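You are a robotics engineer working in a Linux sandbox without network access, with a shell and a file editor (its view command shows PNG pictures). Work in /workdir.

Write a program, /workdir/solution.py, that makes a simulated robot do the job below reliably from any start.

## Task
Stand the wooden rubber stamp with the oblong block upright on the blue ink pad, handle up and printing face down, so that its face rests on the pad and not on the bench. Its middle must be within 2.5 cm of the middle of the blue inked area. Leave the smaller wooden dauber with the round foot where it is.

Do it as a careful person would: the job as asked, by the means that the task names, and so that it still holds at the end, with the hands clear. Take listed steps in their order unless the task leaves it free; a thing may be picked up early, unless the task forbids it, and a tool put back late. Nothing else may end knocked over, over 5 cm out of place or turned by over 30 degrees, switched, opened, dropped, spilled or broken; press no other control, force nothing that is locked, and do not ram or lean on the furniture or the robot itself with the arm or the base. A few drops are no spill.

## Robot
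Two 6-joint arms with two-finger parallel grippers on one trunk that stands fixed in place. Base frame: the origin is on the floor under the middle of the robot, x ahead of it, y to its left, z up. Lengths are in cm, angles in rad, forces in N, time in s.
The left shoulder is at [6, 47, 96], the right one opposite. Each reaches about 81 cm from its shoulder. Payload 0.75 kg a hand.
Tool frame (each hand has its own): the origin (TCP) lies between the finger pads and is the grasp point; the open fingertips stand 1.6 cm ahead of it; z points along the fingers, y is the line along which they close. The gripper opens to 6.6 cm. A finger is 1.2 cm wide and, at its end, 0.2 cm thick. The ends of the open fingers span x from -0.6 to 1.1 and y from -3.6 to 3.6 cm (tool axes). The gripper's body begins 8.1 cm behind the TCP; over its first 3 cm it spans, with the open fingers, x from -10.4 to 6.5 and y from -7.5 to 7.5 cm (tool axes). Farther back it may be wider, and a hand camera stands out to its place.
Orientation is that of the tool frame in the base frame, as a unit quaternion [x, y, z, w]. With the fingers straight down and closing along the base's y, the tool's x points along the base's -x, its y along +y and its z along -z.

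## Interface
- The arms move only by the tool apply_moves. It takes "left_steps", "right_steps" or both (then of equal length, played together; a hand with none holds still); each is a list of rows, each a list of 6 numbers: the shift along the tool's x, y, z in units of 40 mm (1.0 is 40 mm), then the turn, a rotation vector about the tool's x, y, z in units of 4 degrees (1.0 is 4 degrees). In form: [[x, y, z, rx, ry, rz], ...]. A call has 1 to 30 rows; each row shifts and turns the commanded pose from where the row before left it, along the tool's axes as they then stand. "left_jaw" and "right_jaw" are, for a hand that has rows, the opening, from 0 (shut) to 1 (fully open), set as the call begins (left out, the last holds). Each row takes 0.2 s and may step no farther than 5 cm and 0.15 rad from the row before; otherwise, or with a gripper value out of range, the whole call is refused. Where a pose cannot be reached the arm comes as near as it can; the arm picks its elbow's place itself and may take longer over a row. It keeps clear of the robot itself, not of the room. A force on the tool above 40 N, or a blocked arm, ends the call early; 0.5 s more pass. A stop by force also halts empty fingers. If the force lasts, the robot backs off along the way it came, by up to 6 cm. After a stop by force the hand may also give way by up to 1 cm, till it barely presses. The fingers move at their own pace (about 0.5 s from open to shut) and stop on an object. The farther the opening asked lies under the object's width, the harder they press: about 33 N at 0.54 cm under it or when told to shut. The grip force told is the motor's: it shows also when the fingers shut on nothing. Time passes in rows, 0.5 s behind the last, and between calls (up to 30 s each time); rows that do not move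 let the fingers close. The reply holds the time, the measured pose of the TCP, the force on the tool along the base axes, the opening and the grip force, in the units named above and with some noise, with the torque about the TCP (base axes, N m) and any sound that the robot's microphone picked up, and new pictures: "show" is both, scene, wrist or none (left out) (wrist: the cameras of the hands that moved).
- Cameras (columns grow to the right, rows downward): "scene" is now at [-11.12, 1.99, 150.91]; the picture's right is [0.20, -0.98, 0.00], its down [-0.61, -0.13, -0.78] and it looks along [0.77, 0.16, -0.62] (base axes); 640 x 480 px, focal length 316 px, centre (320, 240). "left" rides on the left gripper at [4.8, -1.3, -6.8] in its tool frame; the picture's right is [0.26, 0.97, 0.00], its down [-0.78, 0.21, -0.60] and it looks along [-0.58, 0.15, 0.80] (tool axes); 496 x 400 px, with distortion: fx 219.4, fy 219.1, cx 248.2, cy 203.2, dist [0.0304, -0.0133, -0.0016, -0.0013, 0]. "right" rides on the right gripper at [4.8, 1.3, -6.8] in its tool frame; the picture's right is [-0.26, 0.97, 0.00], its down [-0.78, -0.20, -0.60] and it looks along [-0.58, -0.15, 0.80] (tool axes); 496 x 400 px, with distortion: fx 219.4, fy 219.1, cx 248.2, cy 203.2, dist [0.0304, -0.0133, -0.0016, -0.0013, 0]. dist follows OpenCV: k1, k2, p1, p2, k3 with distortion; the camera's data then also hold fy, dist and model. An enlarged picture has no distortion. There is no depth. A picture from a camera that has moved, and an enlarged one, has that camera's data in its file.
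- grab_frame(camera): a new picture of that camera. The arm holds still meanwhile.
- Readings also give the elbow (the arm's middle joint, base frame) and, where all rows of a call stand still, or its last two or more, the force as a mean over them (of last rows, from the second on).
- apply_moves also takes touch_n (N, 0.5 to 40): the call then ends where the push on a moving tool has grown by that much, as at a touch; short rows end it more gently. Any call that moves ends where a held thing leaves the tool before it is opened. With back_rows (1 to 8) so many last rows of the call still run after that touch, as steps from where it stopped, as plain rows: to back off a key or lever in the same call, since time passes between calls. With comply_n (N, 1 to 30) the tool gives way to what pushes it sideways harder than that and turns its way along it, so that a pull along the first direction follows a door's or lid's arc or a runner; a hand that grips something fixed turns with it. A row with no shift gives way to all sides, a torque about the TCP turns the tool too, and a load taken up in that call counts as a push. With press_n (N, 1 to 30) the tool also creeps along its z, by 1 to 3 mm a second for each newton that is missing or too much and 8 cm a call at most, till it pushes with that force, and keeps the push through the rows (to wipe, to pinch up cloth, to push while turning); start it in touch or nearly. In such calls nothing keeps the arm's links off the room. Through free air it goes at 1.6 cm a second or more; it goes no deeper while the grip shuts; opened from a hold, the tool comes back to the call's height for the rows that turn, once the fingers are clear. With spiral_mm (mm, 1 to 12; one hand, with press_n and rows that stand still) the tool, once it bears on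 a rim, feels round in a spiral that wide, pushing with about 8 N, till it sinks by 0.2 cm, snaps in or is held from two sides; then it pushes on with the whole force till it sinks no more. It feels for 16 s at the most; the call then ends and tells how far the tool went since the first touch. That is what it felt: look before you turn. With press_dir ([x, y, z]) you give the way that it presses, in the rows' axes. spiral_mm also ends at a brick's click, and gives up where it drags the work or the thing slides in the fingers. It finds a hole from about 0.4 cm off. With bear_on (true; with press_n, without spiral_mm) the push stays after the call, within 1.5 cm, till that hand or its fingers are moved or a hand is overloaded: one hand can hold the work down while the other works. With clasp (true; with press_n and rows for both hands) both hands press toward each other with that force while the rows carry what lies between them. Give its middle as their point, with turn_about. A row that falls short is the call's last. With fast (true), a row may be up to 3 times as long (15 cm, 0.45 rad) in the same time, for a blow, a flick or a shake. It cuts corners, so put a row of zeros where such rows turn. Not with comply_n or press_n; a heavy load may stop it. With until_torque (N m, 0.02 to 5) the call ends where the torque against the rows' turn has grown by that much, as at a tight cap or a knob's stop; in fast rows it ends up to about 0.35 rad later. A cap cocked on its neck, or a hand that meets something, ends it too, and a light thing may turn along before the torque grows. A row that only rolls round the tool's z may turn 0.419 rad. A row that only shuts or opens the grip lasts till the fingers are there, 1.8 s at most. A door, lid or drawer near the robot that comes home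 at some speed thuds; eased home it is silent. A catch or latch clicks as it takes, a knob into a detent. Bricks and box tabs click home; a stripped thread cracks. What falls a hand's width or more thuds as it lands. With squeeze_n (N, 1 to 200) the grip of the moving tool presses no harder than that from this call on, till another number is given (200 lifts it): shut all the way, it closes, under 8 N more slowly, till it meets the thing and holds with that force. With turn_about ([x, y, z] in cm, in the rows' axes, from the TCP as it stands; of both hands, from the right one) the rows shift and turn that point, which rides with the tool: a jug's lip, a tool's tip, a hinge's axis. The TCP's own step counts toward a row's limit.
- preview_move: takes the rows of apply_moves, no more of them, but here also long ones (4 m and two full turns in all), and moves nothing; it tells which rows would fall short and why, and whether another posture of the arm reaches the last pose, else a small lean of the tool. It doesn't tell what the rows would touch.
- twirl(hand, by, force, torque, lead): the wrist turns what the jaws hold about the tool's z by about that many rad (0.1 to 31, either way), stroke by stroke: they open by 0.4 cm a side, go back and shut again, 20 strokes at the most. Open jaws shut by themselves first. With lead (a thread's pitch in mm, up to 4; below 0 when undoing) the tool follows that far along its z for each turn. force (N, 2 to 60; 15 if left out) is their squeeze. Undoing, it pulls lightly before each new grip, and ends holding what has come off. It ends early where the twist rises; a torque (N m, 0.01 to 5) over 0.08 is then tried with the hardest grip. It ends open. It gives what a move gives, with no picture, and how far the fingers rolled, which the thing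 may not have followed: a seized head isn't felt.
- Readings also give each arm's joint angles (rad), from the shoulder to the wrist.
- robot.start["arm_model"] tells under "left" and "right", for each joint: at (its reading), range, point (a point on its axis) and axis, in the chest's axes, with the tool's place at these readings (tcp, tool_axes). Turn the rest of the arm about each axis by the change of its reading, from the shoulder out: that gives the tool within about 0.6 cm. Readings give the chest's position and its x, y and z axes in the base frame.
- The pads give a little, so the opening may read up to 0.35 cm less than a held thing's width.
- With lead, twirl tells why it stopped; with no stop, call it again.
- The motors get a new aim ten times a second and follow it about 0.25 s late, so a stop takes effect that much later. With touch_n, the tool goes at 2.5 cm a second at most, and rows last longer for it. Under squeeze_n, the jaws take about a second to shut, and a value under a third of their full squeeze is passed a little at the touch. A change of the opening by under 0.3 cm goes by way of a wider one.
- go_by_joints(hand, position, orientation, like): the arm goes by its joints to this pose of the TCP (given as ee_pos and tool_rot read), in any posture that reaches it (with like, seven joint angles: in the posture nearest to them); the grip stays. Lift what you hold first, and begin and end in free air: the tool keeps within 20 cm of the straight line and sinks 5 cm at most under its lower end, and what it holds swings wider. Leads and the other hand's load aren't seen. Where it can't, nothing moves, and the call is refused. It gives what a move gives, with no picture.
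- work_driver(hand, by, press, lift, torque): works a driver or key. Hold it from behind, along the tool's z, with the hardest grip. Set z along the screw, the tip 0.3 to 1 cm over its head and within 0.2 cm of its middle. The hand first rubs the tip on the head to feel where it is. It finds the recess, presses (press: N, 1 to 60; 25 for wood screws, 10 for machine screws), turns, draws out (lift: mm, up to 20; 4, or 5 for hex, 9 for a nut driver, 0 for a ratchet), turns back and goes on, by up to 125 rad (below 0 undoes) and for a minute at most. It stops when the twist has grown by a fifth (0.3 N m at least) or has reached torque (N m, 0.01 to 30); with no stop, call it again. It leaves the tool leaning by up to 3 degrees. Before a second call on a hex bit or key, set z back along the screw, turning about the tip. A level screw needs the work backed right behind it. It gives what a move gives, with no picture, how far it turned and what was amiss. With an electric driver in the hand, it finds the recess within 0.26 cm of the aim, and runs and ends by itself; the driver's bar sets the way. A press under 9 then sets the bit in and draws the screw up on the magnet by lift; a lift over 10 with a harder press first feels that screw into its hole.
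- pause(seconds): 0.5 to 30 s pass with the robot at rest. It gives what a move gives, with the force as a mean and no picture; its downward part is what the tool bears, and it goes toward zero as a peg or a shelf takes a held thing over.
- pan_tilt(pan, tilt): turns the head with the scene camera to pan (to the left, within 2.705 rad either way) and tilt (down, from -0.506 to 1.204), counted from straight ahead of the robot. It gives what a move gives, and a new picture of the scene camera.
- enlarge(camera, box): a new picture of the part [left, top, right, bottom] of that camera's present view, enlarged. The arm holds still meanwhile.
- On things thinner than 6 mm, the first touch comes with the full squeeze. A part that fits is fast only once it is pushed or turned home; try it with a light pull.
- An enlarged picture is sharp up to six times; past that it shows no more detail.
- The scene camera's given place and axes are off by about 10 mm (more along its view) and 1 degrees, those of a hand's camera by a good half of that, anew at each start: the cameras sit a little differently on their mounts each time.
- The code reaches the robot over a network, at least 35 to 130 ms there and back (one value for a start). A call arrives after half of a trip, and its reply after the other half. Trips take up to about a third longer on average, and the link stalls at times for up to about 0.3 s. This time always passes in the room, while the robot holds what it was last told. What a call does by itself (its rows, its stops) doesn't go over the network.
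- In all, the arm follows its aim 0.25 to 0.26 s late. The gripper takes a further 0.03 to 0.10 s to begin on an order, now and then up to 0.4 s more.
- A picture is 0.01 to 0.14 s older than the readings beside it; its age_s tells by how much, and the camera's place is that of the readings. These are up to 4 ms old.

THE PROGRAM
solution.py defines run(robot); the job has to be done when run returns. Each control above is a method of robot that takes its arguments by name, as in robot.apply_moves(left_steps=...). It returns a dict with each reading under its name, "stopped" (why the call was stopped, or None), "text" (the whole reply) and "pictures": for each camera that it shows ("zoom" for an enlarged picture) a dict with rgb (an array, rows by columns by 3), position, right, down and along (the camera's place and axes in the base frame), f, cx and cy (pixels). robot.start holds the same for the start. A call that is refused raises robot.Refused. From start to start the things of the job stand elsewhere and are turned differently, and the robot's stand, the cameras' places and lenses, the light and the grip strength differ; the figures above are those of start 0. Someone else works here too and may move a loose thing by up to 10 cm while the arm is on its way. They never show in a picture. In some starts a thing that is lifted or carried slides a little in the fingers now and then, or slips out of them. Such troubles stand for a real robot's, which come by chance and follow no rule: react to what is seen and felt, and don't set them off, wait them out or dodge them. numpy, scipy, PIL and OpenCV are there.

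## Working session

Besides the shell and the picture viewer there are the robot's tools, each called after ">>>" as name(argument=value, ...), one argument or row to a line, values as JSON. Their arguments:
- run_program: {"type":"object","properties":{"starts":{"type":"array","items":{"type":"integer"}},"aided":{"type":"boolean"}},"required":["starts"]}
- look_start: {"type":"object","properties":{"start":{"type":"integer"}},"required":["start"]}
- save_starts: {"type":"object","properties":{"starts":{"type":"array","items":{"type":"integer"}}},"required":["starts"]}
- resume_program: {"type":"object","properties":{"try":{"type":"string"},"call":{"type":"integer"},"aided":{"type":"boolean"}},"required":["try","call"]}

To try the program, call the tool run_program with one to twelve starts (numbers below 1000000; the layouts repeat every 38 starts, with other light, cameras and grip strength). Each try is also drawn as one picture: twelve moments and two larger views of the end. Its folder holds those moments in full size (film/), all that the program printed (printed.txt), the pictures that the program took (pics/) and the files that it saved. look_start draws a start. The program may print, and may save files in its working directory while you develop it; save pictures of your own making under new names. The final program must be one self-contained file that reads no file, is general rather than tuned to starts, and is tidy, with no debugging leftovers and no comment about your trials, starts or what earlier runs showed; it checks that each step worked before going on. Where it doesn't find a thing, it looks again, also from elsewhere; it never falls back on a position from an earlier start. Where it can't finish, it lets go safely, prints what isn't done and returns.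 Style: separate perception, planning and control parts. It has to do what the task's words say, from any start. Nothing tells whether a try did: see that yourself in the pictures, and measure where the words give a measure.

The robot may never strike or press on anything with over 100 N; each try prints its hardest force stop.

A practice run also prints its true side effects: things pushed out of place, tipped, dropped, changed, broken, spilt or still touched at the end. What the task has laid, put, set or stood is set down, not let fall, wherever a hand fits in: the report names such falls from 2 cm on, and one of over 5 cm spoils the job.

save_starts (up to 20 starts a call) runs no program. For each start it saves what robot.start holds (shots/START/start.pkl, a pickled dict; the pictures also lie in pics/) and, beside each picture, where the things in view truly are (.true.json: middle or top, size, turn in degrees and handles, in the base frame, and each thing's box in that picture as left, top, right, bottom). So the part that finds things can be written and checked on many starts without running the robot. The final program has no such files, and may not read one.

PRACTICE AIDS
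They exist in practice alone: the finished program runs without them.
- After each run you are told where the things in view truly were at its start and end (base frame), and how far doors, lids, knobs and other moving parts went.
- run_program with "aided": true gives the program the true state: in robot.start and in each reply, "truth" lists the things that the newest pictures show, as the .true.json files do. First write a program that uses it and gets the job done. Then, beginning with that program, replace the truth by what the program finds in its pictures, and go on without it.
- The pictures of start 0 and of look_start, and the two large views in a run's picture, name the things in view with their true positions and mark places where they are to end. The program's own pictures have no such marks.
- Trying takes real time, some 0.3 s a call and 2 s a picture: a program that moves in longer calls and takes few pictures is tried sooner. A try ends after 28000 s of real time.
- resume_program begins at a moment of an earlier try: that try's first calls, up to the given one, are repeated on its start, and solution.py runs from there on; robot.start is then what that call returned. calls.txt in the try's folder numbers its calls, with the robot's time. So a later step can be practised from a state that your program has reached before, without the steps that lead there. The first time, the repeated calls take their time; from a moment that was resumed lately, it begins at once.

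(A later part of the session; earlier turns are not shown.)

```bash
cd /workdir && cat src/1_geometry.py src/2_perception.py
```

```text
"""Stand the rubber stamp upright on the blue ink pad.

Perception fits outline models of the stamp, the ink and the fingers to the pictures.
Planning picks the cheapest chain of pick-and-place legs that the arms can reach.
Control carries out one leg by sight; then the bench is looked at anew.
Lengths are in cm, angles in rad, poses are 4 x 4 matrices.
"""
import re
from contextlib import suppress
from dataclasses import dataclass
from itertools import product

import cv2
import numpy as np
from numpy.linalg import inv, norm
from scipy import ndimage
from scipy.optimize import least_squares
from scipy.spatial.transform import Rotation

# ======================================================================================
# Geometry and the shapes of things
# ======================================================================================

X, Y, Z = np.eye(3)
DEG = np.pi / 180
SIDES = {"left": 1, "right": -1}


def turn(rotvec):
    return Rotation.from_rotvec(rotvec).as_matrix()


def rotvec_of(rotation):
    return Rotation.from_matrix(rotation).as_rotvec()


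def pose(rotation=np.eye(3), position=(0, 0, 0)):
    out = np.eye(4)
    out[:3, :3], out[:3, 3] = rotation, position
    return out


def shifted(frame, shift):
    return pose(frame[:3, :3], frame[:3, 3] + shift)


def nudged(frame, shift, rotvec, pivot):
    """The frame turned about the pivot and then shifted."""
    rotation = turn(rotvec)
    return pose(rotation, pivot - rotation @ pivot + shift) @ frame


def between(start, end, share):
    rotvec = rotvec_of(end[:3, :3] @ start[:3, :3].T)
    return nudged(start, (end[:3, 3] - start[:3, 3]) * share, rotvec * share, start[:3, 3])


def waypoints(start, end, step, swing):
    """Poses on the straight way to the end, at most a step and a swing apart."""
    change = inv(start) @ end
    count = int(max(norm(change[:3, 3]) / step, norm(rotvec_of(change[:3, :3])) / swing)) + 1
    return [between(start, end, (k + 1) / count) for k in range(count)]


def placed(frame, points):
    return np.asarray(points) @ frame[:3, :3].T + frame[:3, 3]


def heading(vector):
    return np.arctan2(vector[1], vector[0])


def lean(frame):
    """Angle between the frame's z and the vertical."""
    return np.arccos(np.clip(frame[2, 2], -1, 1))


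def hand_rotation(azimuth, dip):
    """Fingers toward the azimuth and dipping down, jaws level, hand camera underneath."""
    return turn(Z * azimuth) @ turn(Y * (np.pi / 2 + dip))


def box(xs, ys, zs):
    return np.array([[x, y, z] for x in xs for y in ys for z in zs], float)


def lathed(profile):
    angles = np.arange(24) * np.pi / 12
    return np.array([[r * np.cos(a), r * np.sin(a), z] for z, r in profile for a in angles])


def rounded_slab(length, width, corner, levels):
    """Points of a slab with round corners; levels are pairs of height and inset."""
    return np.array([[sx * (length / 2 - corner + (corner - inset) * np.cos(a)),
                      sy * (width / 2 - corner + (corner - inset) * np.sin(a)), z]
                     for z, inset in levels for sx in (-1, 1) for sy in (-1, 1)
                     for a in np.linspace(0, np.pi / 2, 4)])


@dataclass
class Shape:
    """Convex parts of one colour, and patches (points, outward normal) of another."""
    parts: list
    patches: tuple = ()

    @property
    def points(self):
        return np.vstack(self.parts)


# Stamp frame: origin in the middle of the printing face, x along the block, z up the handle.
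KNOB = np.array([0, 0, 6.2])
KNOB_RADIUS = 1.6
BLOCK_THICKNESS = 1.65
STAMP_MIDDLE = np.array([0, 0, 3.9])
RUBBER = box((-2.88, 2.88), (-1.3, 1.3), (0, 0.32))
BLOCK = rounded_slab(6.2, 3.2, 0.35, [(0.32, 0.15), (0.47, 0), (1.5, 0), (1.65, 0.15)])
NECK = lathed([(1.65, 0.89), (3.55, 0.72)])
HEAD = lathed([(3.55, 0.72), (5.5, 1.48), (6.1, 1.59), (6.8, 1.5), (7.4, 0.88), (7.8, 0.02)])
LABEL = box((-2.5, 2.5), (1.6,), (0.5, 1.45))
STAMP = Shape([BLOCK, NECK, HEAD], ((LABEL, Y), (LABEL * (1, -1, 1), -Y), (RUBBER, -Z)))
STAMP_POINTS = np.vstack([RUBBER, STAMP.points])
UPRIGHT = np.eye(3)
ON_SIDE = turn(X * -89.5 * DEG)
ON_END = turn(X * -109 * DEG) @ turn(Z * np.pi / 2)

# Pad frame: origin in the middle of the ink's surface, x along it, y toward the open lid.
INK_HALF = np.array([5.0, 3.1])
INK = Shape([rounded_slab(*2 * INK_HALF, 0.2, [(0, 0)])])
CASE_HALF = np.array([5.5, 3.6])
INK_HEIGHT, RIM_HEIGHT, LID_HEIGHT = 1.4, 1.6, 0.45
LID_SHADE = np.array([0.645, 0.62, 0.592])
ROUGH_BENCH_HEIGHT = 85.0
CLUTTER_HEIGHT = 3.3

FULL_OPENING = 6.6


def finger_parts(opening, whole=False):
    """Convex parts of both fingers in the tool frame: their ends, or all of them."""
    tip = box((-0.28, 0.72), (0, 0.16), (1.6,))
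    waist = box((-1.3, 1.36), (0.27, 1.38), (-1.4,))
    knuckle = box((-2.0, 1.8), (0.4, 2.1), (-3.2,))
    root = box((-2.7, 3.0), (0.4, 2.4), (-4.3, -5.5))
    pairs = [(tip, waist), (waist, knuckle), (knuckle, root)] if whole else [(tip, waist)]
    return [(np.vstack(pair) + Y * opening / 2) * (1, sign, 1) for sign in (-1, 1) for pair in pairs]


def body_points(side):
    """Outermost points of the gripper's rail, bracket and camera in the tool frame."""
    lens = -1.4 * SIDES[side] + np.array([-1.0, 1.0])
    return np.vstack([box((-3.3, 2.2), np.linspace(-7.5, 7.5, 7), (-7.2,)),
                      box((3.0,), np.linspace(-7.5, 7.5, 5), (-9.5,)),
                      box((-10.2,), (-2.2, 2.2), (-8.6,)), box((-11.0,), (-2.2, 2.2), (-11.0,)),
                      box((6.5,), lens, (-7.8,)), box((5.6,), lens, (-6.6,))])


# ======================================================================================
# Perception
# ======================================================================================

def disk(radius):
    return cv2.getStructuringElement(cv2.MORPH_ELLIPSE, (2 * int(radius) + 1,) * 2)


def grown(mask, radius):
    return cv2.dilate(mask.astype(np.uint8), disk(radius)) > 0


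def shrunk(mask, radius):
    return ~grown(~mask, radius)


def blobs(mask, least=1):
    """The connected regions of a mask with at least so many pixels, largest first."""
    _, labels, stats, _ = cv2.connectedComponentsWithStats(mask.astype(np.uint8))
    areas = stats[1:, cv2.CC_STAT_AREA]
    return [labels == k + 1 for k in np.argsort(-areas) if areas[k] >= least]


def centroid(mask):
    return np.argwhere(mask).mean(axis=0)[::-1]


def border(mask):
    contours, _ = cv2.findContours(mask.astype(np.uint8), cv2.RETR_LIST, cv2.CHAIN_APPROX_NONE)
    return np.vstack([c[:, 0] for c in contours]) if contours else np.zeros((0, 2), int)


def camera_pose(picture):
    axes = np.array([picture["right"], picture["down"], picture["along"]]).T
    return pose(turn(rotvec_of(axes)), picture["position"])


def side_by_side(left, right):
    """One picture from two enlarged halves, evenly exposed across the seam."""
    gain = np.median((left["rgb"][:, -2:] + 1.0) / (right["rgb"][:, :2] + 1.0), axis=(0, 1))
    return {**left, "rgb": np.hstack([left["rgb"], right["rgb"] * gain])}


class Lens:
    """The pinhole geometry of a picture, taken from a pose."""

    def __init__(self, picture, frame):
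        self.frame = frame
        self.size = np.array(picture["rgb"].shape[1::-1])
        self.focal = np.array([picture["f"], picture.get("fy", picture["f"])])
        self.centre = np.array([picture["cx"], picture["cy"]]) - 0.5

    def depth(self, point):
        return (point - self.frame[:3, 3]) @ self.frame[:3, 2]

    def pixels_per_cm(self, point):
        return self.focal[0] / max(self.depth(point), 1.0)

    def project(self, points):
        local = (points - self.frame[:3, 3]) @ self.frame[:3, :3]
        return local[..., :2] / np.maximum(local[..., 2:], 0.5) * self.focal + self.centre

    def ray(self, pixel):
        return self.frame[:3, :3] @ np.append((pixel - self.centre) / self.focal, 1)

    def on_level(self, pixel, height):
        ray = self.ray(pixel)
        return self.frame[:3, 3] + ray * (height - self.frame[2, 3]) / min(ray[2], -1e-3)


class View(Lens):
    """A picture, freed of distortion and colour cast, with the pixels known to be hidden."""

    def __init__(self, picture, frame, cast=None):
        super().__init__(picture, frame)
        image = np.asarray(picture["rgb"], np.float32)
        if picture.get("dist") is not None:
            matrix = np.vstack([np.c_[np.diag(self.focal), self.centre], Z])
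            maps = cv2.initUndistortRectifyMap(matrix, np.array(picture["dist"], float), None, matrix,
                                               tuple(map(int, self.size)), cv2.CV_32FC1)
            image = cv2.remap(image, *maps, cv2.INTER_LINEAR, borderMode=cv2.BORDER_REPLICATE)
        self.image = cv2.GaussianBlur(image, (0, 0), 0.9)
        self.cast = self._colour_cast() if cast is None else cast
        self.image /= self.cast
        self.hidden = np.zeros(image.shape[:2], bool)

    def _colour_cast(self):
        """The colour of the brighter half of the picture, which is taken to be grey."""
        grey = self.image.mean(axis=2)
        bright = grey >= max(np.median(grey), 1)
        return np.median(self.image[bright] / grey[bright][:, None], axis=0)

    def wood(self):
        """Bare wood, with its glints filled in."""
        red, green, blue = np.log(self.image + 6).transpose(2, 0, 1)
        warmth = red - blue
        excess = self.image[..., 0] - self.image[..., 2]
        mask = (warmth > 0.27) & (excess > 3) & (red - green > 0.31 * warmth) & (red - green < 0.7 * warmth)
        mask &= warmth > 0.55 * cv2.dilate(cv2.blur(warmth, (5, 5)), disk(7))
        mask &= shrunk(mask, 2) | (excess > 0.35 * cv2.dilate(excess, disk(3)))
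        mask = shrunk(grown(mask, 1), 1)
        for hole in blobs(ndimage.binary_fill_holes(mask) & ~mask):
            mask |= hole & (np.percentile(warmth[hole], 30) > 0.25)
        return grown(shrunk(mask, 1), 1) & ~self.hidden

    def ink(self):
        red, green, blue = np.log(self.image + 6).transpose(2, 0, 1)
        excess = self.image[..., 2] - self.image[..., 0]
        mask = (blue - red > 0.35) & (blue - green > 0.2) & (excess > 0.45 * cv2.dilate(excess, disk(3)))
        return grown(shrunk(mask & ~self.hidden, 1), 1)

    def cover(self, parts, frame):
        """The pixels that convex parts cover when they stand at the frame."""
        mask = np.zeros(self.hidden.shape, np.uint8)
        for part in parts:
            corners = np.round(self.project(placed(frame, part)) * 8).astype(np.int32)
            cv2.fillConvexPoly(mask, cv2.convexHull(corners), 1, shift=3)
        return mask > 0

    def hide(self, parts, frame, margin):
        scale = self.pixels_per_cm(frame[:3, 3])
        self.hidden |= grown(self.cover(parts, frame), min(margin * scale + 1, 30))

    def visible(self, points):
        pixels = np.rint(self.project(points)).astype(int)
        inside = np.clip(pixels, 0, self.size - 1)
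        return (pixels == inside).all(axis=1) & ~self.hidden[inside[:, 1], inside[:, 0]]

    def outline(self, mask):
        """Border pixels of the mask that are the thing's own edge."""
        usable = ~grown(self.hidden, 3)
        usable[:3] = usable[-3:] = usable[:, :3] = usable[:, -3:] = False
        pixels = border(mask)
        pixels = pixels[usable[pixels[:, 1], pixels[:, 0]]]
        return pixels[::max(1, len(pixels) // 200)].astype(float)

    def facing_patches(self, shape, frame):
        eye = placed(inv(frame), self.frame[:3, 3])
        return [points for points, normal in shape.patches if ((eye - points) @ normal).max() > 0]

    def gaps(self, shape, frame, pixels):
        """Signed distances of border pixels from the outline of the shape at the frame."""
        def outside(part):
            corners = self.project(placed(frame, part))
            hull = corners[cv2.convexHull(corners.astype(np.float32), returnPoints=False)[:, 0]]
            edges = np.roll(hull, -1, axis=0) - hull
            normals = edges[:, ::-1] * (1, -1) / (norm(edges, axis=1)[:, None] + 1e-9)
            return (pixels @ normals.T - (normals * hull).sum(axis=1)).max(axis=1)

        holes = [-outside(patch) for patch in self.facing_patches(shape, frame)]
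        return np.max([np.min([outside(part) for part in shape.parts], axis=0), *holes], axis=0) + 0.5

    def silhouette(self, shape, frame):
        """The pixels that should show the shape's colour."""
        return self.cover(shape.parts, frame) & ~self.cover(self.facing_patches(shape, frame), frame) & ~self.hidden

    def match(self, shape, frame, mask):
        """Overlap (0 to 1) between the mask and what should be seen of the shape."""
        model = self.silhouette(shape, frame)
        return (model & mask).sum() / max((model | mask).sum(), 1)


@dataclass
class Sighting:
    frame: np.ndarray
    match: float


def best(sightings):
    return max(sightings, key=lambda s: s.match, default=Sighting(np.eye(4), 0.0))


def fit_outline(view, shape, pixels, guess, spread, pivot, start=None, softness=(0.4, 0.05)):
    """The pose at which the shape's outline runs through the pixels.

    The spread tells how far it may plausibly shift and turn (about the pivot) from the guess.
    """
    change = np.zeros(6) if start is None else np.r_[start, 0, 0, 0]
    for soft in softness:
        scale = max(soft * view.pixels_per_cm(guess[:3, 3]), 1.0)

        def residuals(x):
            gaps = view.gaps(shape, nudged(guess, x[:3], x[3:], pivot), pixels) / scale
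            robust = np.sign(gaps) * np.sqrt(np.log1p(gaps ** 2) * 60 / len(pixels))
            return np.r_[robust, x / spread]

        def jacobian(x):
            here = residuals(x)
            return np.array([residuals(x + step) - here for step in np.eye(6) * 1e-4]).T / 1e-4

        change = least_squares(residuals, change, jacobian, method="lm", x_scale=[1, 1, 1, 0.2, 0.2, 0.2],
                               ftol=1e-4, max_nfev=40).x
    return nudged(guess, change[:3], change[3:], pivot)


def fit_mask(view, shape, mask, guess, spread, **options):
    pixels = view.outline(mask)
    if len(pixels) < 25:
        return Sighting(guess, 0.0)
    options.setdefault("pivot", placed(guess, shape.points.mean(axis=0)))
    frame = fit_outline(view, shape, pixels, guess, np.array(spread), **options)
    return Sighting(frame, view.match(shape, frame, mask))


def resting(rotation, spot, height):
    """The stamp so turned, with its middle over the spot and its lowest point at the height."""
    position = np.append(spot[:2] - (rotation @ STAMP_MIDDLE)[:2], height - (STAMP_POINTS @ rotation[2]).min())
    return pose(rotation, position)


def lying_yaw(stamp):
    return heading(stamp[:3, 2]) - np.pi / 2


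def nearest_rest(stamp):
    """The way of resting on a flat top that is nearest to the stamp's pose, and its yaw."""
    if lean(stamp) < 40 * DEG:
        return UPRIGHT, heading(stamp[:3, 0])
    return (ON_END if abs(stamp[2, 0]) > 0.8 else ON_SIDE), lying_yaw(stamp)


def pad_relief(pad, points, margin=0.0):
    """Height of the ink pad over the bench under each point."""
    local = (points[..., :2] - pad[:2, 3]) @ pad[:2, :2]

    def within(half, offset=0.0):
        return (np.abs(local - (0, offset)) < half).all(axis=-1)

    return np.select([within(INK_HALF + 0.2 - margin), within(CASE_HALF + margin),
                      within(CASE_HALF + margin, 2 * CASE_HALF[1])], [INK_HEIGHT, RIM_HEIGHT, LID_HEIGHT])


def candidate_spots(view, mask, height, least, most):
    """Where on the near bench the mask has regions of a fitting size (cm^2), largest first."""
    spots = []
    for blob in blobs(grown(mask, 1), 25):
        spot = view.on_level(centroid(blob), height)
        if least < blob.sum() / view.pixels_per_cm(spot) ** 2 < most and 30 < spot[0] < 88 and abs(spot[1]) < 70:
            spots.append(spot)
    return spots[:3]


def region_near(view, mask, spot, join):
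    """The region of the mask around the spot; pieces up to join cm apart belong together."""
    scale = view.pixels_per_cm(spot)
    regions = [blob & mask for blob in blobs(grown(mask, join * scale / 2))]
    regions = [region for region in regions if region.sum() > 2 * scale ** 2]
    return min(regions, key=lambda region: norm(centroid(region) - view.project(spot)), default=None)


def slid_onto(view, shape, guess, mask, height):
    """The guess, slid along the bench till its silhouette is centred on the mask."""
    model = view.silhouette(shape, guess)
    if model.any():
        guess = shifted(guess, view.on_level(centroid(mask), height) - view.on_level(centroid(model), height))
    return Sighting(guess, view.match(shape, guess, mask))


def locate_pad(view, spot):
    """The pose of the ink near the spot; its apparent size tells the height of the bench."""
    for blob in blobs(grown(view.wood(), 0.5 * view.pixels_per_cm(spot)), 1500):
        view.hidden |= ndimage.binary_fill_holes(blob)
    mask = region_near(view, view.ink(), spot, join=4.0)
    if mask is None:
        return best([])
    guesses = [slid_onto(view, INK, pose(turn(Z * yaw), spot), mask, spot[2])
               for yaw in np.arange(0, 180, 15) * DEG]
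    guesses.sort(key=lambda guess: -guess.match)
    seen = best(fit_mask(view, INK, mask, guess.frame, (3, 3, 2, 0.01, 0.01, 0.3)) for guess in guesses[:3])
    lid = [box((-4.5, 4.5), (4.5, 10.0), (-1.0,))]

    def unlike_dark_grey(frame):
        pixels = view.image[view.cover(lid, frame) & ~view.hidden]
        off = np.log((pixels + 1) / (np.percentile(view.image[..., 1], 80) * LID_SHADE + 1))
        return np.mean(np.abs(off.mean(axis=1)) + 6 * np.ptp(off, axis=1)) if len(pixels) else np.inf

    ways = [pose(turn(Z * (heading(seen.frame[:3, 0]) + flip)), seen.frame[:3, 3]) for flip in (0, np.pi)]
    return Sighting(min(ways, key=unlike_dark_grey), seen.match)


def locate_stamp(view, spot, pad):
    """The pose of the stamp near the spot, however it rests on the bench or the pad."""
    mask = region_near(view, view.wood(), spot, join=0.6)
    if mask is None:
        return best([])
    height = pad[2, 3] - INK_HEIGHT + float(pad_relief(pad, spot))
    fits = []
    for rest, span, tries in ((ON_SIDE, 360, 3), (turn(X * 15 * DEG) @ ON_SIDE, 360, 2),
                              (ON_END, 360, 2), (UPRIGHT, 180, 3)):
        guesses = [slid_onto(view, STAMP, resting(turn(Z * yaw) @ rest, spot, height), mask, height + 2)
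                   for yaw in np.arange(0, span, 15) * DEG]
        guesses.sort(key=lambda guess: -guess.match)
        fits += [fit_mask(view, STAMP, mask, guess.frame, (3, 3, 0.6, 0.15, 0.15, 0.4)) for guess in guesses[:tries]]
    seen = best(fits)
    return Sighting(grounded(seen.frame, view.frame[:3, 3], pad), seen.match)


def grounded(stamp, eye, pad):
    """The stamp, slid along the line of sight till it rests on the bench or the pad."""
    middle = placed(stamp, STAMP_MIDDLE)
    rest, yaw = nearest_rest(stamp)
    flat = turn(Z * yaw) @ rest
    stamp = min((stamp, stamp @ pose(turn(Z * np.pi))), key=lambda s: norm(s[:3, :3] - flat))
    error = rotvec_of(flat @ stamp[:3, :3].T)
    propped = rest is not UPRIGHT and pad_relief(pad, placed(stamp, STAMP_POINTS), -0.5).any()
    if norm(error) < 8 * DEG and not propped:
        stamp = nudged(stamp, 0, error, middle)
    ray = (middle - eye) / norm(middle - eye)
    slides = np.arange(-10, 10, 0.05)
    points = placed(stamp, STAMP_POINTS) + slides[:, None, None] * ray
    air = (points[..., 2] - pad_relief(pad, points, -0.2)).min(axis=1) - (pad[2, 3] - INK_HEIGHT)
    return shifted(stamp, slides[np.argmin(np.abs(air) + 0.15 * np.abs(slides))] * ray)


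def track(view, shape, mask, guess, shift, swing, **options):
    """The pose of a thing that is expected at the guess, give or take a shift and a swing."""
    middle = placed(guess, shape.points.mean(axis=0))
    scale = view.pixels_per_cm(middle)
    model = view.silhouette(shape, guess)
    nearby = ndimage.distance_transform_edt(~model) < (0.5 + shift) * scale
    stout = grown(shrunk(mask | view.hidden, 3) & mask, 6)
    regions = [blob for blob in blobs(mask & stout, 0.1 * scale ** 2) if (blob & nearby).any()]
    if not regions or not model.any():
        return Sighting(guess, 0.0)
    mask = np.any(regions, axis=0)
    offset = (view.ray(centroid(mask)) - view.ray(centroid(model))) * view.depth(middle)
    spread = (shift,) * 3 + (swing,) * 3
    return best(fit_mask(view, shape, mask, guess, spread, start=start, **options) for start in (0 * offset, offset))


def track_held(view, held, pinch):
    """The stamp's pose in the tool frame; it may have slid, or swung about the pinched point.

    The round knob can hide nearly all of the block, so a turn is believed only if it fits clearly better.
    """
    mask, pivot = view.wood(), placed(held, pinch)
    seen = Sighting(held, 0.0)
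    for swing, angles in ((0.004, (0,)), (0.15, (0,)), (0.25, (-75, -50, -25, 25, 50, 75))):
        if seen.match < (0.97 if len(angles) == 1 else 0.9):
            other = best(track(view, STAMP, mask, nudged(held, 0, Y * angle * DEG, pivot), 0.7, swing, pivot=pivot)
                         for angle in angles)
            seen = other if other.match > seen.match + 0.015 else seen
    return seen


def calibrate_mount(views):
    """A hand camera's true pose in the tool frame, from the open fingers; None if unclear.

    The views are given in the tool frame. What is dark in all of them is finger.
    """
    view = views[0]
    grey = np.max([v.image.mean(axis=2) for v in views], axis=0)
    dark = np.percentile(grey[130:280], 75) / 3
    high, low = cv2.dilate(grey, disk(3)), cv2.erode(grey, disk(3))
    mask = (grey < dark) | ((low < dark) & (grey < (high + low) / 2))
    mask[:100] = mask[320:] = False
    fingers = sorted(blobs(mask, 2000)[:2], key=lambda blob: centroid(blob)[0])
    if len(fingers) < 2:
        return None
    ends = []
    for finger, sign in zip(fingers, (-1, 1)):
        pixels = border(finger).astype(np.float32)
        tip, root = view.project(np.array([[0, sign * 3.3, 1.6], [0, sign * 4.0, -1.0]]))
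        pixels = pixels[norm(pixels - pixels[np.argmax(pixels @ (tip - root))], axis=1) < 60]
        hull = cv2.convexHull(pixels)
        ends += [p for p in pixels[::2] if cv2.pointPolygonTest(hull, tuple(map(float, p)), True) < 3]
    shape, ends = Shape(finger_parts(FULL_OPENING)), np.array(ends, float)
    seen = fit_outline(view, shape, ends, np.eye(4), np.repeat([0.6, 0.008], 3), view.frame[:3, 3],
                       softness=(0.6, 0.12, 0.03))
    clear = len(ends) > 80 and np.abs(view.gaps(shape, seen, ends)).mean() < 0.5
    return inv(seen) @ view.frame if clear else None


class BenchMap:
    """What stands on the bench, as a grid of heights, and where its top is bare."""
    CELL = 0.25
    CORNER = np.array([30.0, -62.0])
    CELLS = (260, 500)

    def __init__(self, view, pad, stamp):
        self.level = pad[2, 3] - INK_HEIGHT
        flat = np.moveaxis(np.indices(self.CELLS), 0, -1) * self.CELL + self.CORNER
        grid = np.dstack([flat, np.full(self.CELLS, self.level)])
        pixels = view.project(grid).astype(np.float32)

        def from_above(image):
            return cv2.remap(image.astype(np.float32), pixels, None, cv2.INTER_LINEAR)

        in_view = from_above(np.ones(view.hidden.shape)) > 0.99
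        case = box((-CASE_HALF[0], CASE_HALF[0]), (-CASE_HALF[1], 3 * CASE_HALF[1]), (-INK_HEIGHT, 0.2))
        known = view.cover([case], pad) | view.cover([STAMP_POINTS], stamp)
        known = grown(from_above(known) > 0.5, 4)
        bare, top = self._bare_top(np.log(from_above(view.image) + 10), in_view)
        clutter = self._clutter(top & in_view & ~bare & ~known)
        relief = np.maximum(pad_relief(pad, grid, 0.5), CLUTTER_HEIGHT * grown(clutter, 2))
        self.heights = (self.level + relief).astype(np.float32)
        self.wide_heights = cv2.dilate(self.heights, disk(8))
        self.room = ndimage.distance_transform_edt(top & in_view & (relief == 0)) * self.CELL
        self.inland = ndimage.distance_transform_edt(top) * self.CELL

    def _bare_top(self, colour, in_view):
        """The cells that have the bench's own colour, and those behind its front edge."""
        smooth = cv2.morphologyEx(colour, cv2.MORPH_GRADIENT, disk(1)).max(axis=2) < 0.12
        plain = blobs(shrunk(smooth & in_view, 4))
        rows, columns = np.indices(self.CELLS)
        u, v = rows / self.CELLS[0], columns / self.CELLS[1]
        terms = np.dstack([np.ones(self.CELLS), u, v, v * v])
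        bare = plain[0]
        for used, tolerance in ((terms[..., :1], 0.3), (terms[..., :3], 0.22), (terms, 0.16)):
            off = colour - used @ np.linalg.lstsq(used[bare], colour[bare], rcond=None)[0]
            alike = (np.abs(off.mean(axis=2)) < tolerance) & (np.ptp(off, axis=2) < 0.12) & in_view
            bare = np.any([plain[0]] + [p for p in plain[1:4] if p.sum() > 6000 and alike[p].mean() > 0.5], axis=0)
        across = np.flatnonzero(bare.any(axis=0))
        first = bare.argmax(axis=0)[across] - 5
        along_edge = first < np.percentile(first, 20) + 10
        top = rows >= np.polyval(np.polyfit(across[along_edge], first[along_edge], 1), columns)
        return alike & top, top

    def _clutter(self, foreign):
        """Footprints of other things. A top may look like the bench, so none is shallower than wide."""
        clutter = np.zeros(self.CELLS, bool)
        for blob in blobs(grown(shrunk(foreign, 3), 3), 200):
            front = np.flatnonzero(blob.any(axis=1))[0]
            face = blob[front:front + 14].any(axis=0)
            clutter |= blob
            clutter[front:front + face.sum(), face] |= face.sum() * self.CELL < 35
        return clutter

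    def at(self, layer, points):
        cells = np.rint((points[..., :2] - self.CORNER) / self.CELL).astype(int)
        cells = np.clip(cells, 0, np.array(self.CELLS) - 1)
        return layer[cells[..., 0], cells[..., 1]]


def overhang(pad, stamp):
    """How far the printing face reaches beyond the ink."""
    return (np.abs(placed(inv(pad) @ stamp, RUBBER)[:, :2]) - INK_HALF).max()


@dataclass
class Scene:
    pad: np.ndarray
    stamp: np.ndarray
    bench: BenchMap

    @property
    def offset(self):
        """How far the stamp's middle is from the middle of the ink."""
        return norm(placed(self.stamp, STAMP_MIDDLE)[:2] - self.pad[:2, 3])

    @property
    def standing(self):
        return lean(self.stamp) < 12 * DEG and self.offset < 2.1

    @property
    def done(self):
        return self.standing and self.offset < 1.7 and overhang(self.pad, self.stamp) < 0.2
```

```bash
cd /workdir && cat src/3_planning.py
```

```text
# ======================================================================================
# Planning
# ======================================================================================

UPPER_ARM, ELBOW_OFFSET = np.hypot(5.955, 30.0), np.arctan2(5.955, 30.0)
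FOREARM, HAND = 30.0, 20.0
FULL_REACH = 60.1
JOINT_LOW = np.array([-1.4, -1.5, 0.0, -2.0, 0.28, -2.92])
JOINT_HIGH = np.array([1.4, 1.2, 2.6, 2.0, 2.1, 2.92])
LEAST_DIP = 22 * DEG
LEG_COST = 3.5
HEADWAY = 3.5


def shoulder(side):
    return np.array([6.0, 47.0 * SIDES[side], 96.0])


def wrist_offset(side, tools):
    return tools[..., :3, 3] - HAND * tools[..., :3, 2] - shoulder(side)


def tool_pose(side, joints):
    swivel = turn(Z * joints[0])
    upper = swivel @ turn(Y * (joints[1] + ELBOW_OFFSET))
    fore = swivel @ turn(Y * (joints[1] + joints[2] - np.pi / 2))
    hand = fore @ turn(X * joints[3]) @ turn(Y * joints[4]) @ turn(X * joints[5]) @ turn(Y * np.pi / 2)
    return pose(hand, shoulder(side) + UPPER_ARM * upper[:, 2] + FOREARM * fore[:, 0] + HAND * hand[:, 2])


def posture(side, tools):
    """Joint angles for tool poses; a wrist beyond reach is drawn toward the shoulder."""
    wrist = wrist_offset(side, tools)
    reach = np.minimum(norm(wrist, axis=-1), FULL_REACH)
    swivel = np.arctan2(wrist[..., 1], wrist[..., 0])
    bend = np.arccos((reach ** 2 - UPPER_ARM ** 2 - FOREARM ** 2) / (2 * UPPER_ARM * FOREARM))
    upper = (np.arctan2(norm(wrist[..., :2], axis=-1), wrist[..., 2])
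             - np.arctan2(FOREARM * np.sin(bend), UPPER_ARM + FOREARM * np.cos(bend)))
    pitch = upper + bend - np.pi / 2
    ahead = np.stack([np.cos(swivel) * np.cos(pitch), np.sin(swivel) * np.cos(pitch), -np.sin(pitch)], -1)
    aside = np.stack([-np.sin(swivel), np.cos(swivel), np.zeros_like(swivel)], -1)
    hand = np.stack([ahead, aside, np.cross(ahead, aside)], -2) @ tools[..., :3, :3]
    return np.stack([swivel, upper - ELBOW_OFFSET, bend + ELBOW_OFFSET,
                     np.arctan2(hand[..., 1, 2], -hand[..., 2, 2]),
                     np.arccos(np.clip(hand[..., 0, 2], -1, 1)),
                     np.arctan2(hand[..., 0, 1], -hand[..., 0, 0])], -1)


class Slack:
    """How an arm's readings differ from where its hand is seen to be in the scene."""

    def __init__(self):
        self.rotation, self.shift = np.eye(3), np.zeros(3)
        self.doubt = 4.0

    def as_read(self, tools):
        readings = tools.copy()
        readings[..., :3, :3] = self.rotation @ tools[..., :3, :3]
        readings[..., :3, 3] += self.shift
        return readings

    def as_seen(self, reading):
        return pose(self.rotation.T @ reading[:3, :3], reading[:3, 3] - self.shift)

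    def learn(self, reading, in_scene, in_tool, anchor, trust):
        """Learn from a thing that the hand sees; its anchor point is matched exactly."""
        rotation = reading[:3, :3] @ in_tool[:3, :3] @ in_scene[:3, :3].T
        self.rotation = turn(trust * rotvec_of(rotation @ self.rotation.T)) @ self.rotation
        self.shift = self.shift + placed(self.as_seen(reading) @ in_tool, anchor) - placed(in_scene, anchor)
        self.doubt = 0.3


def hand_points(side, tools, openings):
    """Points of the fingers and of the gripper's body, for each tool pose."""
    rotations, positions = tools[..., :3, :3].swapaxes(-1, -2), tools[..., None, :3, 3]
    finger = np.unique(np.vstack(finger_parts(0, whole=True)[3:]), axis=0)
    finger = finger + np.asarray(openings)[..., None, None] * Y / 2
    fingers = np.concatenate([finger, finger * (1, -1, 1)], axis=-2)
    return fingers @ rotations + positions, body_points(side) @ rotations + positions


@dataclass
class Grasp:
    """A way to take the stamp, in the stamp's frame."""
    tool: np.ndarray  # the tool's pose as the fingers begin to close
    grip: np.ndarray  # its pose once the fingers have squared the stamp
    pinch: np.ndarray  # the point between the pads
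    opening: float
    width: float
    cost: float


def knob_grasps(stamp, step, dips, depths, openings):
    """Grasps of the knob with level jaws that close more across the handle than along it."""
    grasps = []
    for azimuth, dip in product(lying_yaw(stamp) + np.arange(90, 450, step) * DEG, dips):
        rotation = stamp[:3, :3].T @ hand_rotation(azimuth, dip * DEG)
        skew = np.arcsin(min(abs(rotation[2, 1]), 1)) / DEG
        for depth, opening in product(depths, openings) if skew < 50 else ():
            tool = pose(rotation, KNOB - rotation @ (0.2, 0, depth))
            cost = (skew / 25) ** 2 + 2 * (depth - 0.3) ** 2 + 0.5 * (5.2 - opening)
            grasps.append(Grasp(tool, tool, KNOB, opening, 2 * KNOB_RADIUS, cost))
    return grasps


def block_grasps(stamp, skews, dips, rises, depths):
    """Grasps of a lying stamp by one end of its block, between the face and the back."""
    grasps = []
    for end, skew, dip in product((0, 180), skews, dips) if nearest_rest(stamp)[0] is ON_SIDE else ():
        rotations = [ON_SIDE.T @ hand_rotation((end + extra) * DEG, dip * DEG) for extra in (skew, 0)]
        for rise, depth in product(rises, depths):
            pinch = np.array([-2.5 * np.cos(end * DEG), -rise, BLOCK_THICKNESS / 2])
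            tool, grip = (pose(rotation, pinch - rotation @ (0.1, 0, depth)) for rotation in rotations)
            cost = (skew / 22) ** 2 + rise + 2 * (depth - 0.4)
            grasps.append(Grasp(tool, grip, pinch, 4.2, BLOCK_THICKNESS, cost))
    return grasps


def gap_to_stamp(side, tools, openings):
    """How far the open hand, at poses in the stamp's frame, keeps off the block and the neck."""
    points = np.concatenate(hand_points(side, tools, openings), axis=-2)
    half = np.array([3.1, 1.6, BLOCK_THICKNESS / 2])
    off_block = (np.abs(points - Z * half[2]) - half).max(axis=-1)
    off_neck = norm(points - Z * np.clip(points[..., 2:], 0, KNOB[2]), axis=-1) - 0.85
    return np.minimum(off_block, off_neck).min(axis=-1)


@dataclass
class Placement:
    tool: np.ndarray
    on_pad: bool
    cost: float


@dataclass
class Leg:
    side: str
    grasp: Grasp
    cost: float


class Planner:
    """Rates the places where the stamp can be set down by the cost of finishing from there."""

    def __init__(self, scene, slacks):
        self.scene, self.bench, self.slacks = scene, scene.bench, slacks
        self.goals, self.goal_costs = self._goals()
        self.relays, self.relay_costs = self._relays()

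    def clearance(self, points, layer):
        return (points[..., 2] - self.bench.at(layer, points)).min(axis=-1)

    def strain(self, side, tools, openings):
        """The cost of holding the tool at these poses; infinite where it cannot be done."""
        readings = self.slacks[side].as_read(tools)
        reach = norm(wrist_offset(side, readings), axis=-1)
        near = (reach < FULL_REACH + self.slacks[side].doubt) & (tools[..., 2, 2] < -np.sin(LEAST_DIP))
        joints = posture(side, readings[near])
        margin = np.minimum(joints - JOINT_LOW, JOINT_HIGH - joints).min(axis=-1)
        fingers, body = hand_points(side, tools[near], np.broadcast_to(openings, near.shape)[near])
        tips = self.clearance(fingers, self.bench.heights)
        below = self.clearance(body, self.bench.heights)
        around = self.clearance(body, self.bench.wide_heights)
        cost = (np.interp(reach[near], (55, 58, 59.6, 60.1, 64), (0, 0.5, 1.4, 3, 15))
                + np.interp(margin, (0, 0.1), (0.5, 0)) + np.interp(tips, (-0.3, 0.1, 0.5), (10, 2, 0))
                + np.interp(below, (0.3, 1, 2), (3, 0.8, 0)) + np.interp(around, (-2, 1), (3, 0)))
        costs = np.full(near.shape, np.inf)
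        costs[near] = np.where((margin > 0) & (tips > -0.3) & (below > 0.3), cost, np.inf)
        return costs

    def _goals(self):
        pad = self.scene.pad
        shifts = [(0, 0, 0), (1.2, 0, 0), (-1.2, 0, 0), (0, 0.9, 0), (0, -0.9, 0)]
        goals = np.array([pad @ pose(turn(Z * yaw * DEG), shift) for yaw in range(0, 360, 5) for shift in shifts])
        spare = -np.array([overhang(pad, goal) for goal in goals])
        return goals, 2 * norm(goals[:, :3, 3] - pad[:3, 3], axis=1) + 2 * np.maximum(1.2 - spare, 0) ** 2

    def _relays(self):
        """Bare spots to lay the stamp down for a new grasp, rated by value iteration."""
        bench, rest = self.bench, nearest_rest(self.scene.stamp)[0]
        spots = np.array(list(product(range(45, 76, 3), range(-54, 55, 3), (0,))), float)
        room, inland = bench.at(bench.room, spots), bench.at(bench.inland, spots)
        risk = 0.4 * np.maximum(8.5 - room, 0) + 0.2 * np.maximum(10 - inland, 0)
        risk += 0.015 * norm(spots[:, :2] - self.scene.stamp[:2, 3], axis=1)
        free = (room > 6) & (inland > 7)
        turned = [resting(turn(Z * yaw * DEG) @ rest, np.zeros(2), bench.level) for yaw in range(0, 360, 15)]
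        relays = np.array([shifted(frame, spot) for spot in spots[free] for frame in turned]).reshape(-1, 4, 4)
        risk = np.repeat(risk[free], len(turned))

        dips = (38, 46, 54, 70)
        grasps = knob_grasps(turned[0], 15, dips, (0.5,), (5.2,)) + block_grasps(turned[0], (-20, 0, 20), dips, (0.2,), (0.4,))
        tools, grips, openings, widths, costs = (np.array([getattr(grasp, name) for grasp in grasps])
                                                 for name in ("tool", "grip", "opening", "width", "cost"))
        take, lay, stand = [], [], []
        for side in SIDES:
            take.append(self.strain(side, relays[:, None] @ tools, openings) + costs)
            lay.append(self.strain(side, relays[:, None] @ grips, widths))
            stand.append(self.strain(side, self.goals[:, None] @ grips, widths) + self.goal_costs[:, None])
        take, lay, stand = np.hstack(take), np.hstack(lay), np.hstack(stand).min(axis=0)
        values = np.full(len(relays), np.inf)
        for _ in range(3):
            onward = np.minimum(stand, (lay + values[:, None]).min(axis=0, initial=np.inf))
            values = LEG_COST + risk + (take + onward).min(axis=1)
        return relays[np.isfinite(values)], values[np.isfinite(values)]

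    def placement(self, side, grip, width, near=None, on_pad=(True, False)):
        """The best place to set down the stamp so gripped, preferring tool poses near a given one."""
        options = []
        for kind in on_pad:
            targets, values = (self.goals, self.goal_costs) if kind else (self.relays, self.relay_costs)
            tools = targets @ grip
            costs = self.strain(side, tools, width) + values
            if near is not None:
                costs += 0.6 * np.abs(self.posture(side, tools) - self.posture(side, near)).sum(axis=1)
                costs += 0.1 * norm(tools[:, :2, 3] - near[:2, 3], axis=1)
            options += [Placement(tools[k], kind, costs[k]) for k in np.argsort(costs)[:1] if costs[k] < np.inf]
        return min(options, key=lambda option: option.cost, default=None)

    def placement_as_held(self, leg, held, near):
        """The best placement for the present hold. A stamp that has swung in the fingers may have to be
        set down askew: slightly so on the pad, or as far as need be on the bare bench."""
        swing = norm(rotvec_of(held[:3, :3] @ leg.grasp.grip[:3, :3])) / DEG
        options = []
        for askew in (0, 7, 20, swing) if swing > 7 else (0,):
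            grip = between(inv(held), leg.grasp.grip, askew / max(swing, 7))
            option = self.placement(leg.side, grip, leg.grasp.width, near, (True, False) if askew <= 7 else (False,))
            if option:
                level = self.bench.level + INK_HEIGHT * option.on_pad
                air = placed(option.tool @ held, STAMP_POINTS)[:, 2].min() - level
                options.append(Placement(shifted(option.tool, -air * Z), option.on_pad, option.cost + askew / 5))
        return min(options, key=lambda option: option.cost, default=None)

    def next_leg(self, failures=(), side_in_use=None):
        """The arm and grasp that begin the cheapest chain; grasps like failed ones cost more."""
        stamp, dips = self.scene.stamp, (26, 29, 32, 35, 38, 42, 46, 50, 55, 60, 70, 80)
        step = 10 if lean(stamp) < 40 * DEG else 5
        grasps = (knob_grasps(stamp, step, dips, (0.3, 0.5, 0.8, 1.1), (5.2, 4.3))
                  + block_grasps(stamp, range(-45, 46, step), dips, (0.2, 0.6, 1.0), (0.4, 0.9)))
        tools, openings, costs = (np.array([getattr(grasp, name) for grasp in grasps])
                                  for name in ("tool", "opening", "cost"))
        choice = Leg(None, None, np.inf)
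        for side in SIDES:
            takes = self.strain(side, stamp @ tools, openings) + costs + (side_in_use not in (None, side))
            takes += np.interp(gap_to_stamp(side, tools, openings), (0, 0.5), (2, 0), left=np.inf)
            for failed in failures:
                takes += 1.5 * (failed.side == side) * np.exp(-norm(tools - failed.grasp.tool, axis=(1, 2)) ** 2)
            order = np.argsort(takes)
            _, firsts = np.unique(tools[order, :3, :3], axis=0, return_index=True)
            for k in order[np.sort(firsts)]:
                if takes[k] >= choice.cost:
                    break
                placement = self.placement(side, grasps[k].grip, grasps[k].width)
                if placement and takes[k] + placement.cost < choice.cost:
                    choice = Leg(side, grasps[k], takes[k] + placement.cost)
        return choice if choice.grasp else None

    def posture(self, side, tools):
        return posture(side, self.slacks[side].as_read(tools))

    def pad_viewpoint(self, side, placement, view):
        """A pose near the placement, over the bench, from which the loaded hand sees most of the ink."""
        rim = placed(self.scene.pad, box(np.linspace(-1, 1, 7), np.linspace(-1, 1, 5), (0,)) * (*INK_HALF, 0))
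        tools = np.array([shifted(placement.tool, turn(Z * angle * DEG) @ (radius, 0, 4.5))
                          for radius in (3, 6, 9) for angle in range(0, 360, 30)])
        seen = np.array([view.visible(placed(inv(tool), rim)).mean() for tool in tools])
        near_edge = np.maximum(6 - self.bench.at(self.bench.inland, tools[:, :3, 3]), 0)
        detour = np.abs(self.posture(side, tools) - self.posture(side, placement.tool)).sum(axis=1)
        strain = np.minimum(self.strain(side, tools, 2 * KNOB_RADIUS), 20)
        return tools[np.argmin(0.1 * strain + 0.1 * near_edge + 0.1 * detour - seen)]

    def route(self, side, start, tool, held=None):
        """Postures from the start to the tool pose; the shoulder lifts hand and load over what is in the way."""
        def air(joints):
            frame = self.slacks[side].as_seen(tool_pose(side, joints))
            load = [] if held is None else [placed(frame @ held, STAMP_POINTS)]
            return self.clearance(np.vstack([*hand_points(side, frame, FULL_OPENING), *load]), self.bench.wide_heights)

        postures = sweep(side, start, self.posture(side, tool))
        along = np.linspace(0, 1, len(postures) + 1)[1:]
        first, last = min(air(start), HEADWAY), min(air(postures[-1]), HEADWAY)
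        wanted = np.interp(along, (0, 0.2, 0.8, 1), (first, HEADWAY, HEADWAY, last))
        lifts = np.maximum(wanted - [air(joints) for joints in postures], 0)
        rows = np.arange(len(lifts))
        lifts = (lifts[:, None] - 0.8 * np.abs(rows[:, None] - rows)).max(axis=0)
        return [raised(side, joints, lift) for joints, lift in zip(postures, lifts)] + postures[-1:]

    def safe_stretch(self, side, postures):
        """The start of a route, short enough that a stamp which swings down can't drag anything far."""
        tips = np.array([self.slacks[side].as_seen(tool_pose(side, joints))[:3, 3] for joints in postures])
        exposed = self.clearance(tips[:, None] + lathed([(-7.5, 0), (-7.0, 4)]), self.bench.wide_heights) < 0
        dragged = np.cumsum(norm(np.diff(tips[:, :2], axis=0), axis=1) * exposed[1:])
        return postures[:max(np.searchsorted(dragged, 4.0) + 1, 2)]


def raised(side, joints, height):
    """The posture with the tool lifted by the shoulder alone."""
    lever = norm((tool_pose(side, joints)[:3, 3] - shoulder(side))[:2])
    return joints - np.eye(6)[1] * height / lever


def sweep(side, start, end):
    """Postures on the way from joint angles to joint angles, easing in and out."""
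    distance = norm(tool_pose(side, end)[:3, 3] - tool_pose(side, start)[:3, 3])
    count = int(max(distance / 2.2, norm(end - start) / 0.1)) + 3
    return [start + (end - start) * np.sin(share * np.pi / 2) ** 2 for share in np.linspace(0, 1, count + 1)[1:]]
```

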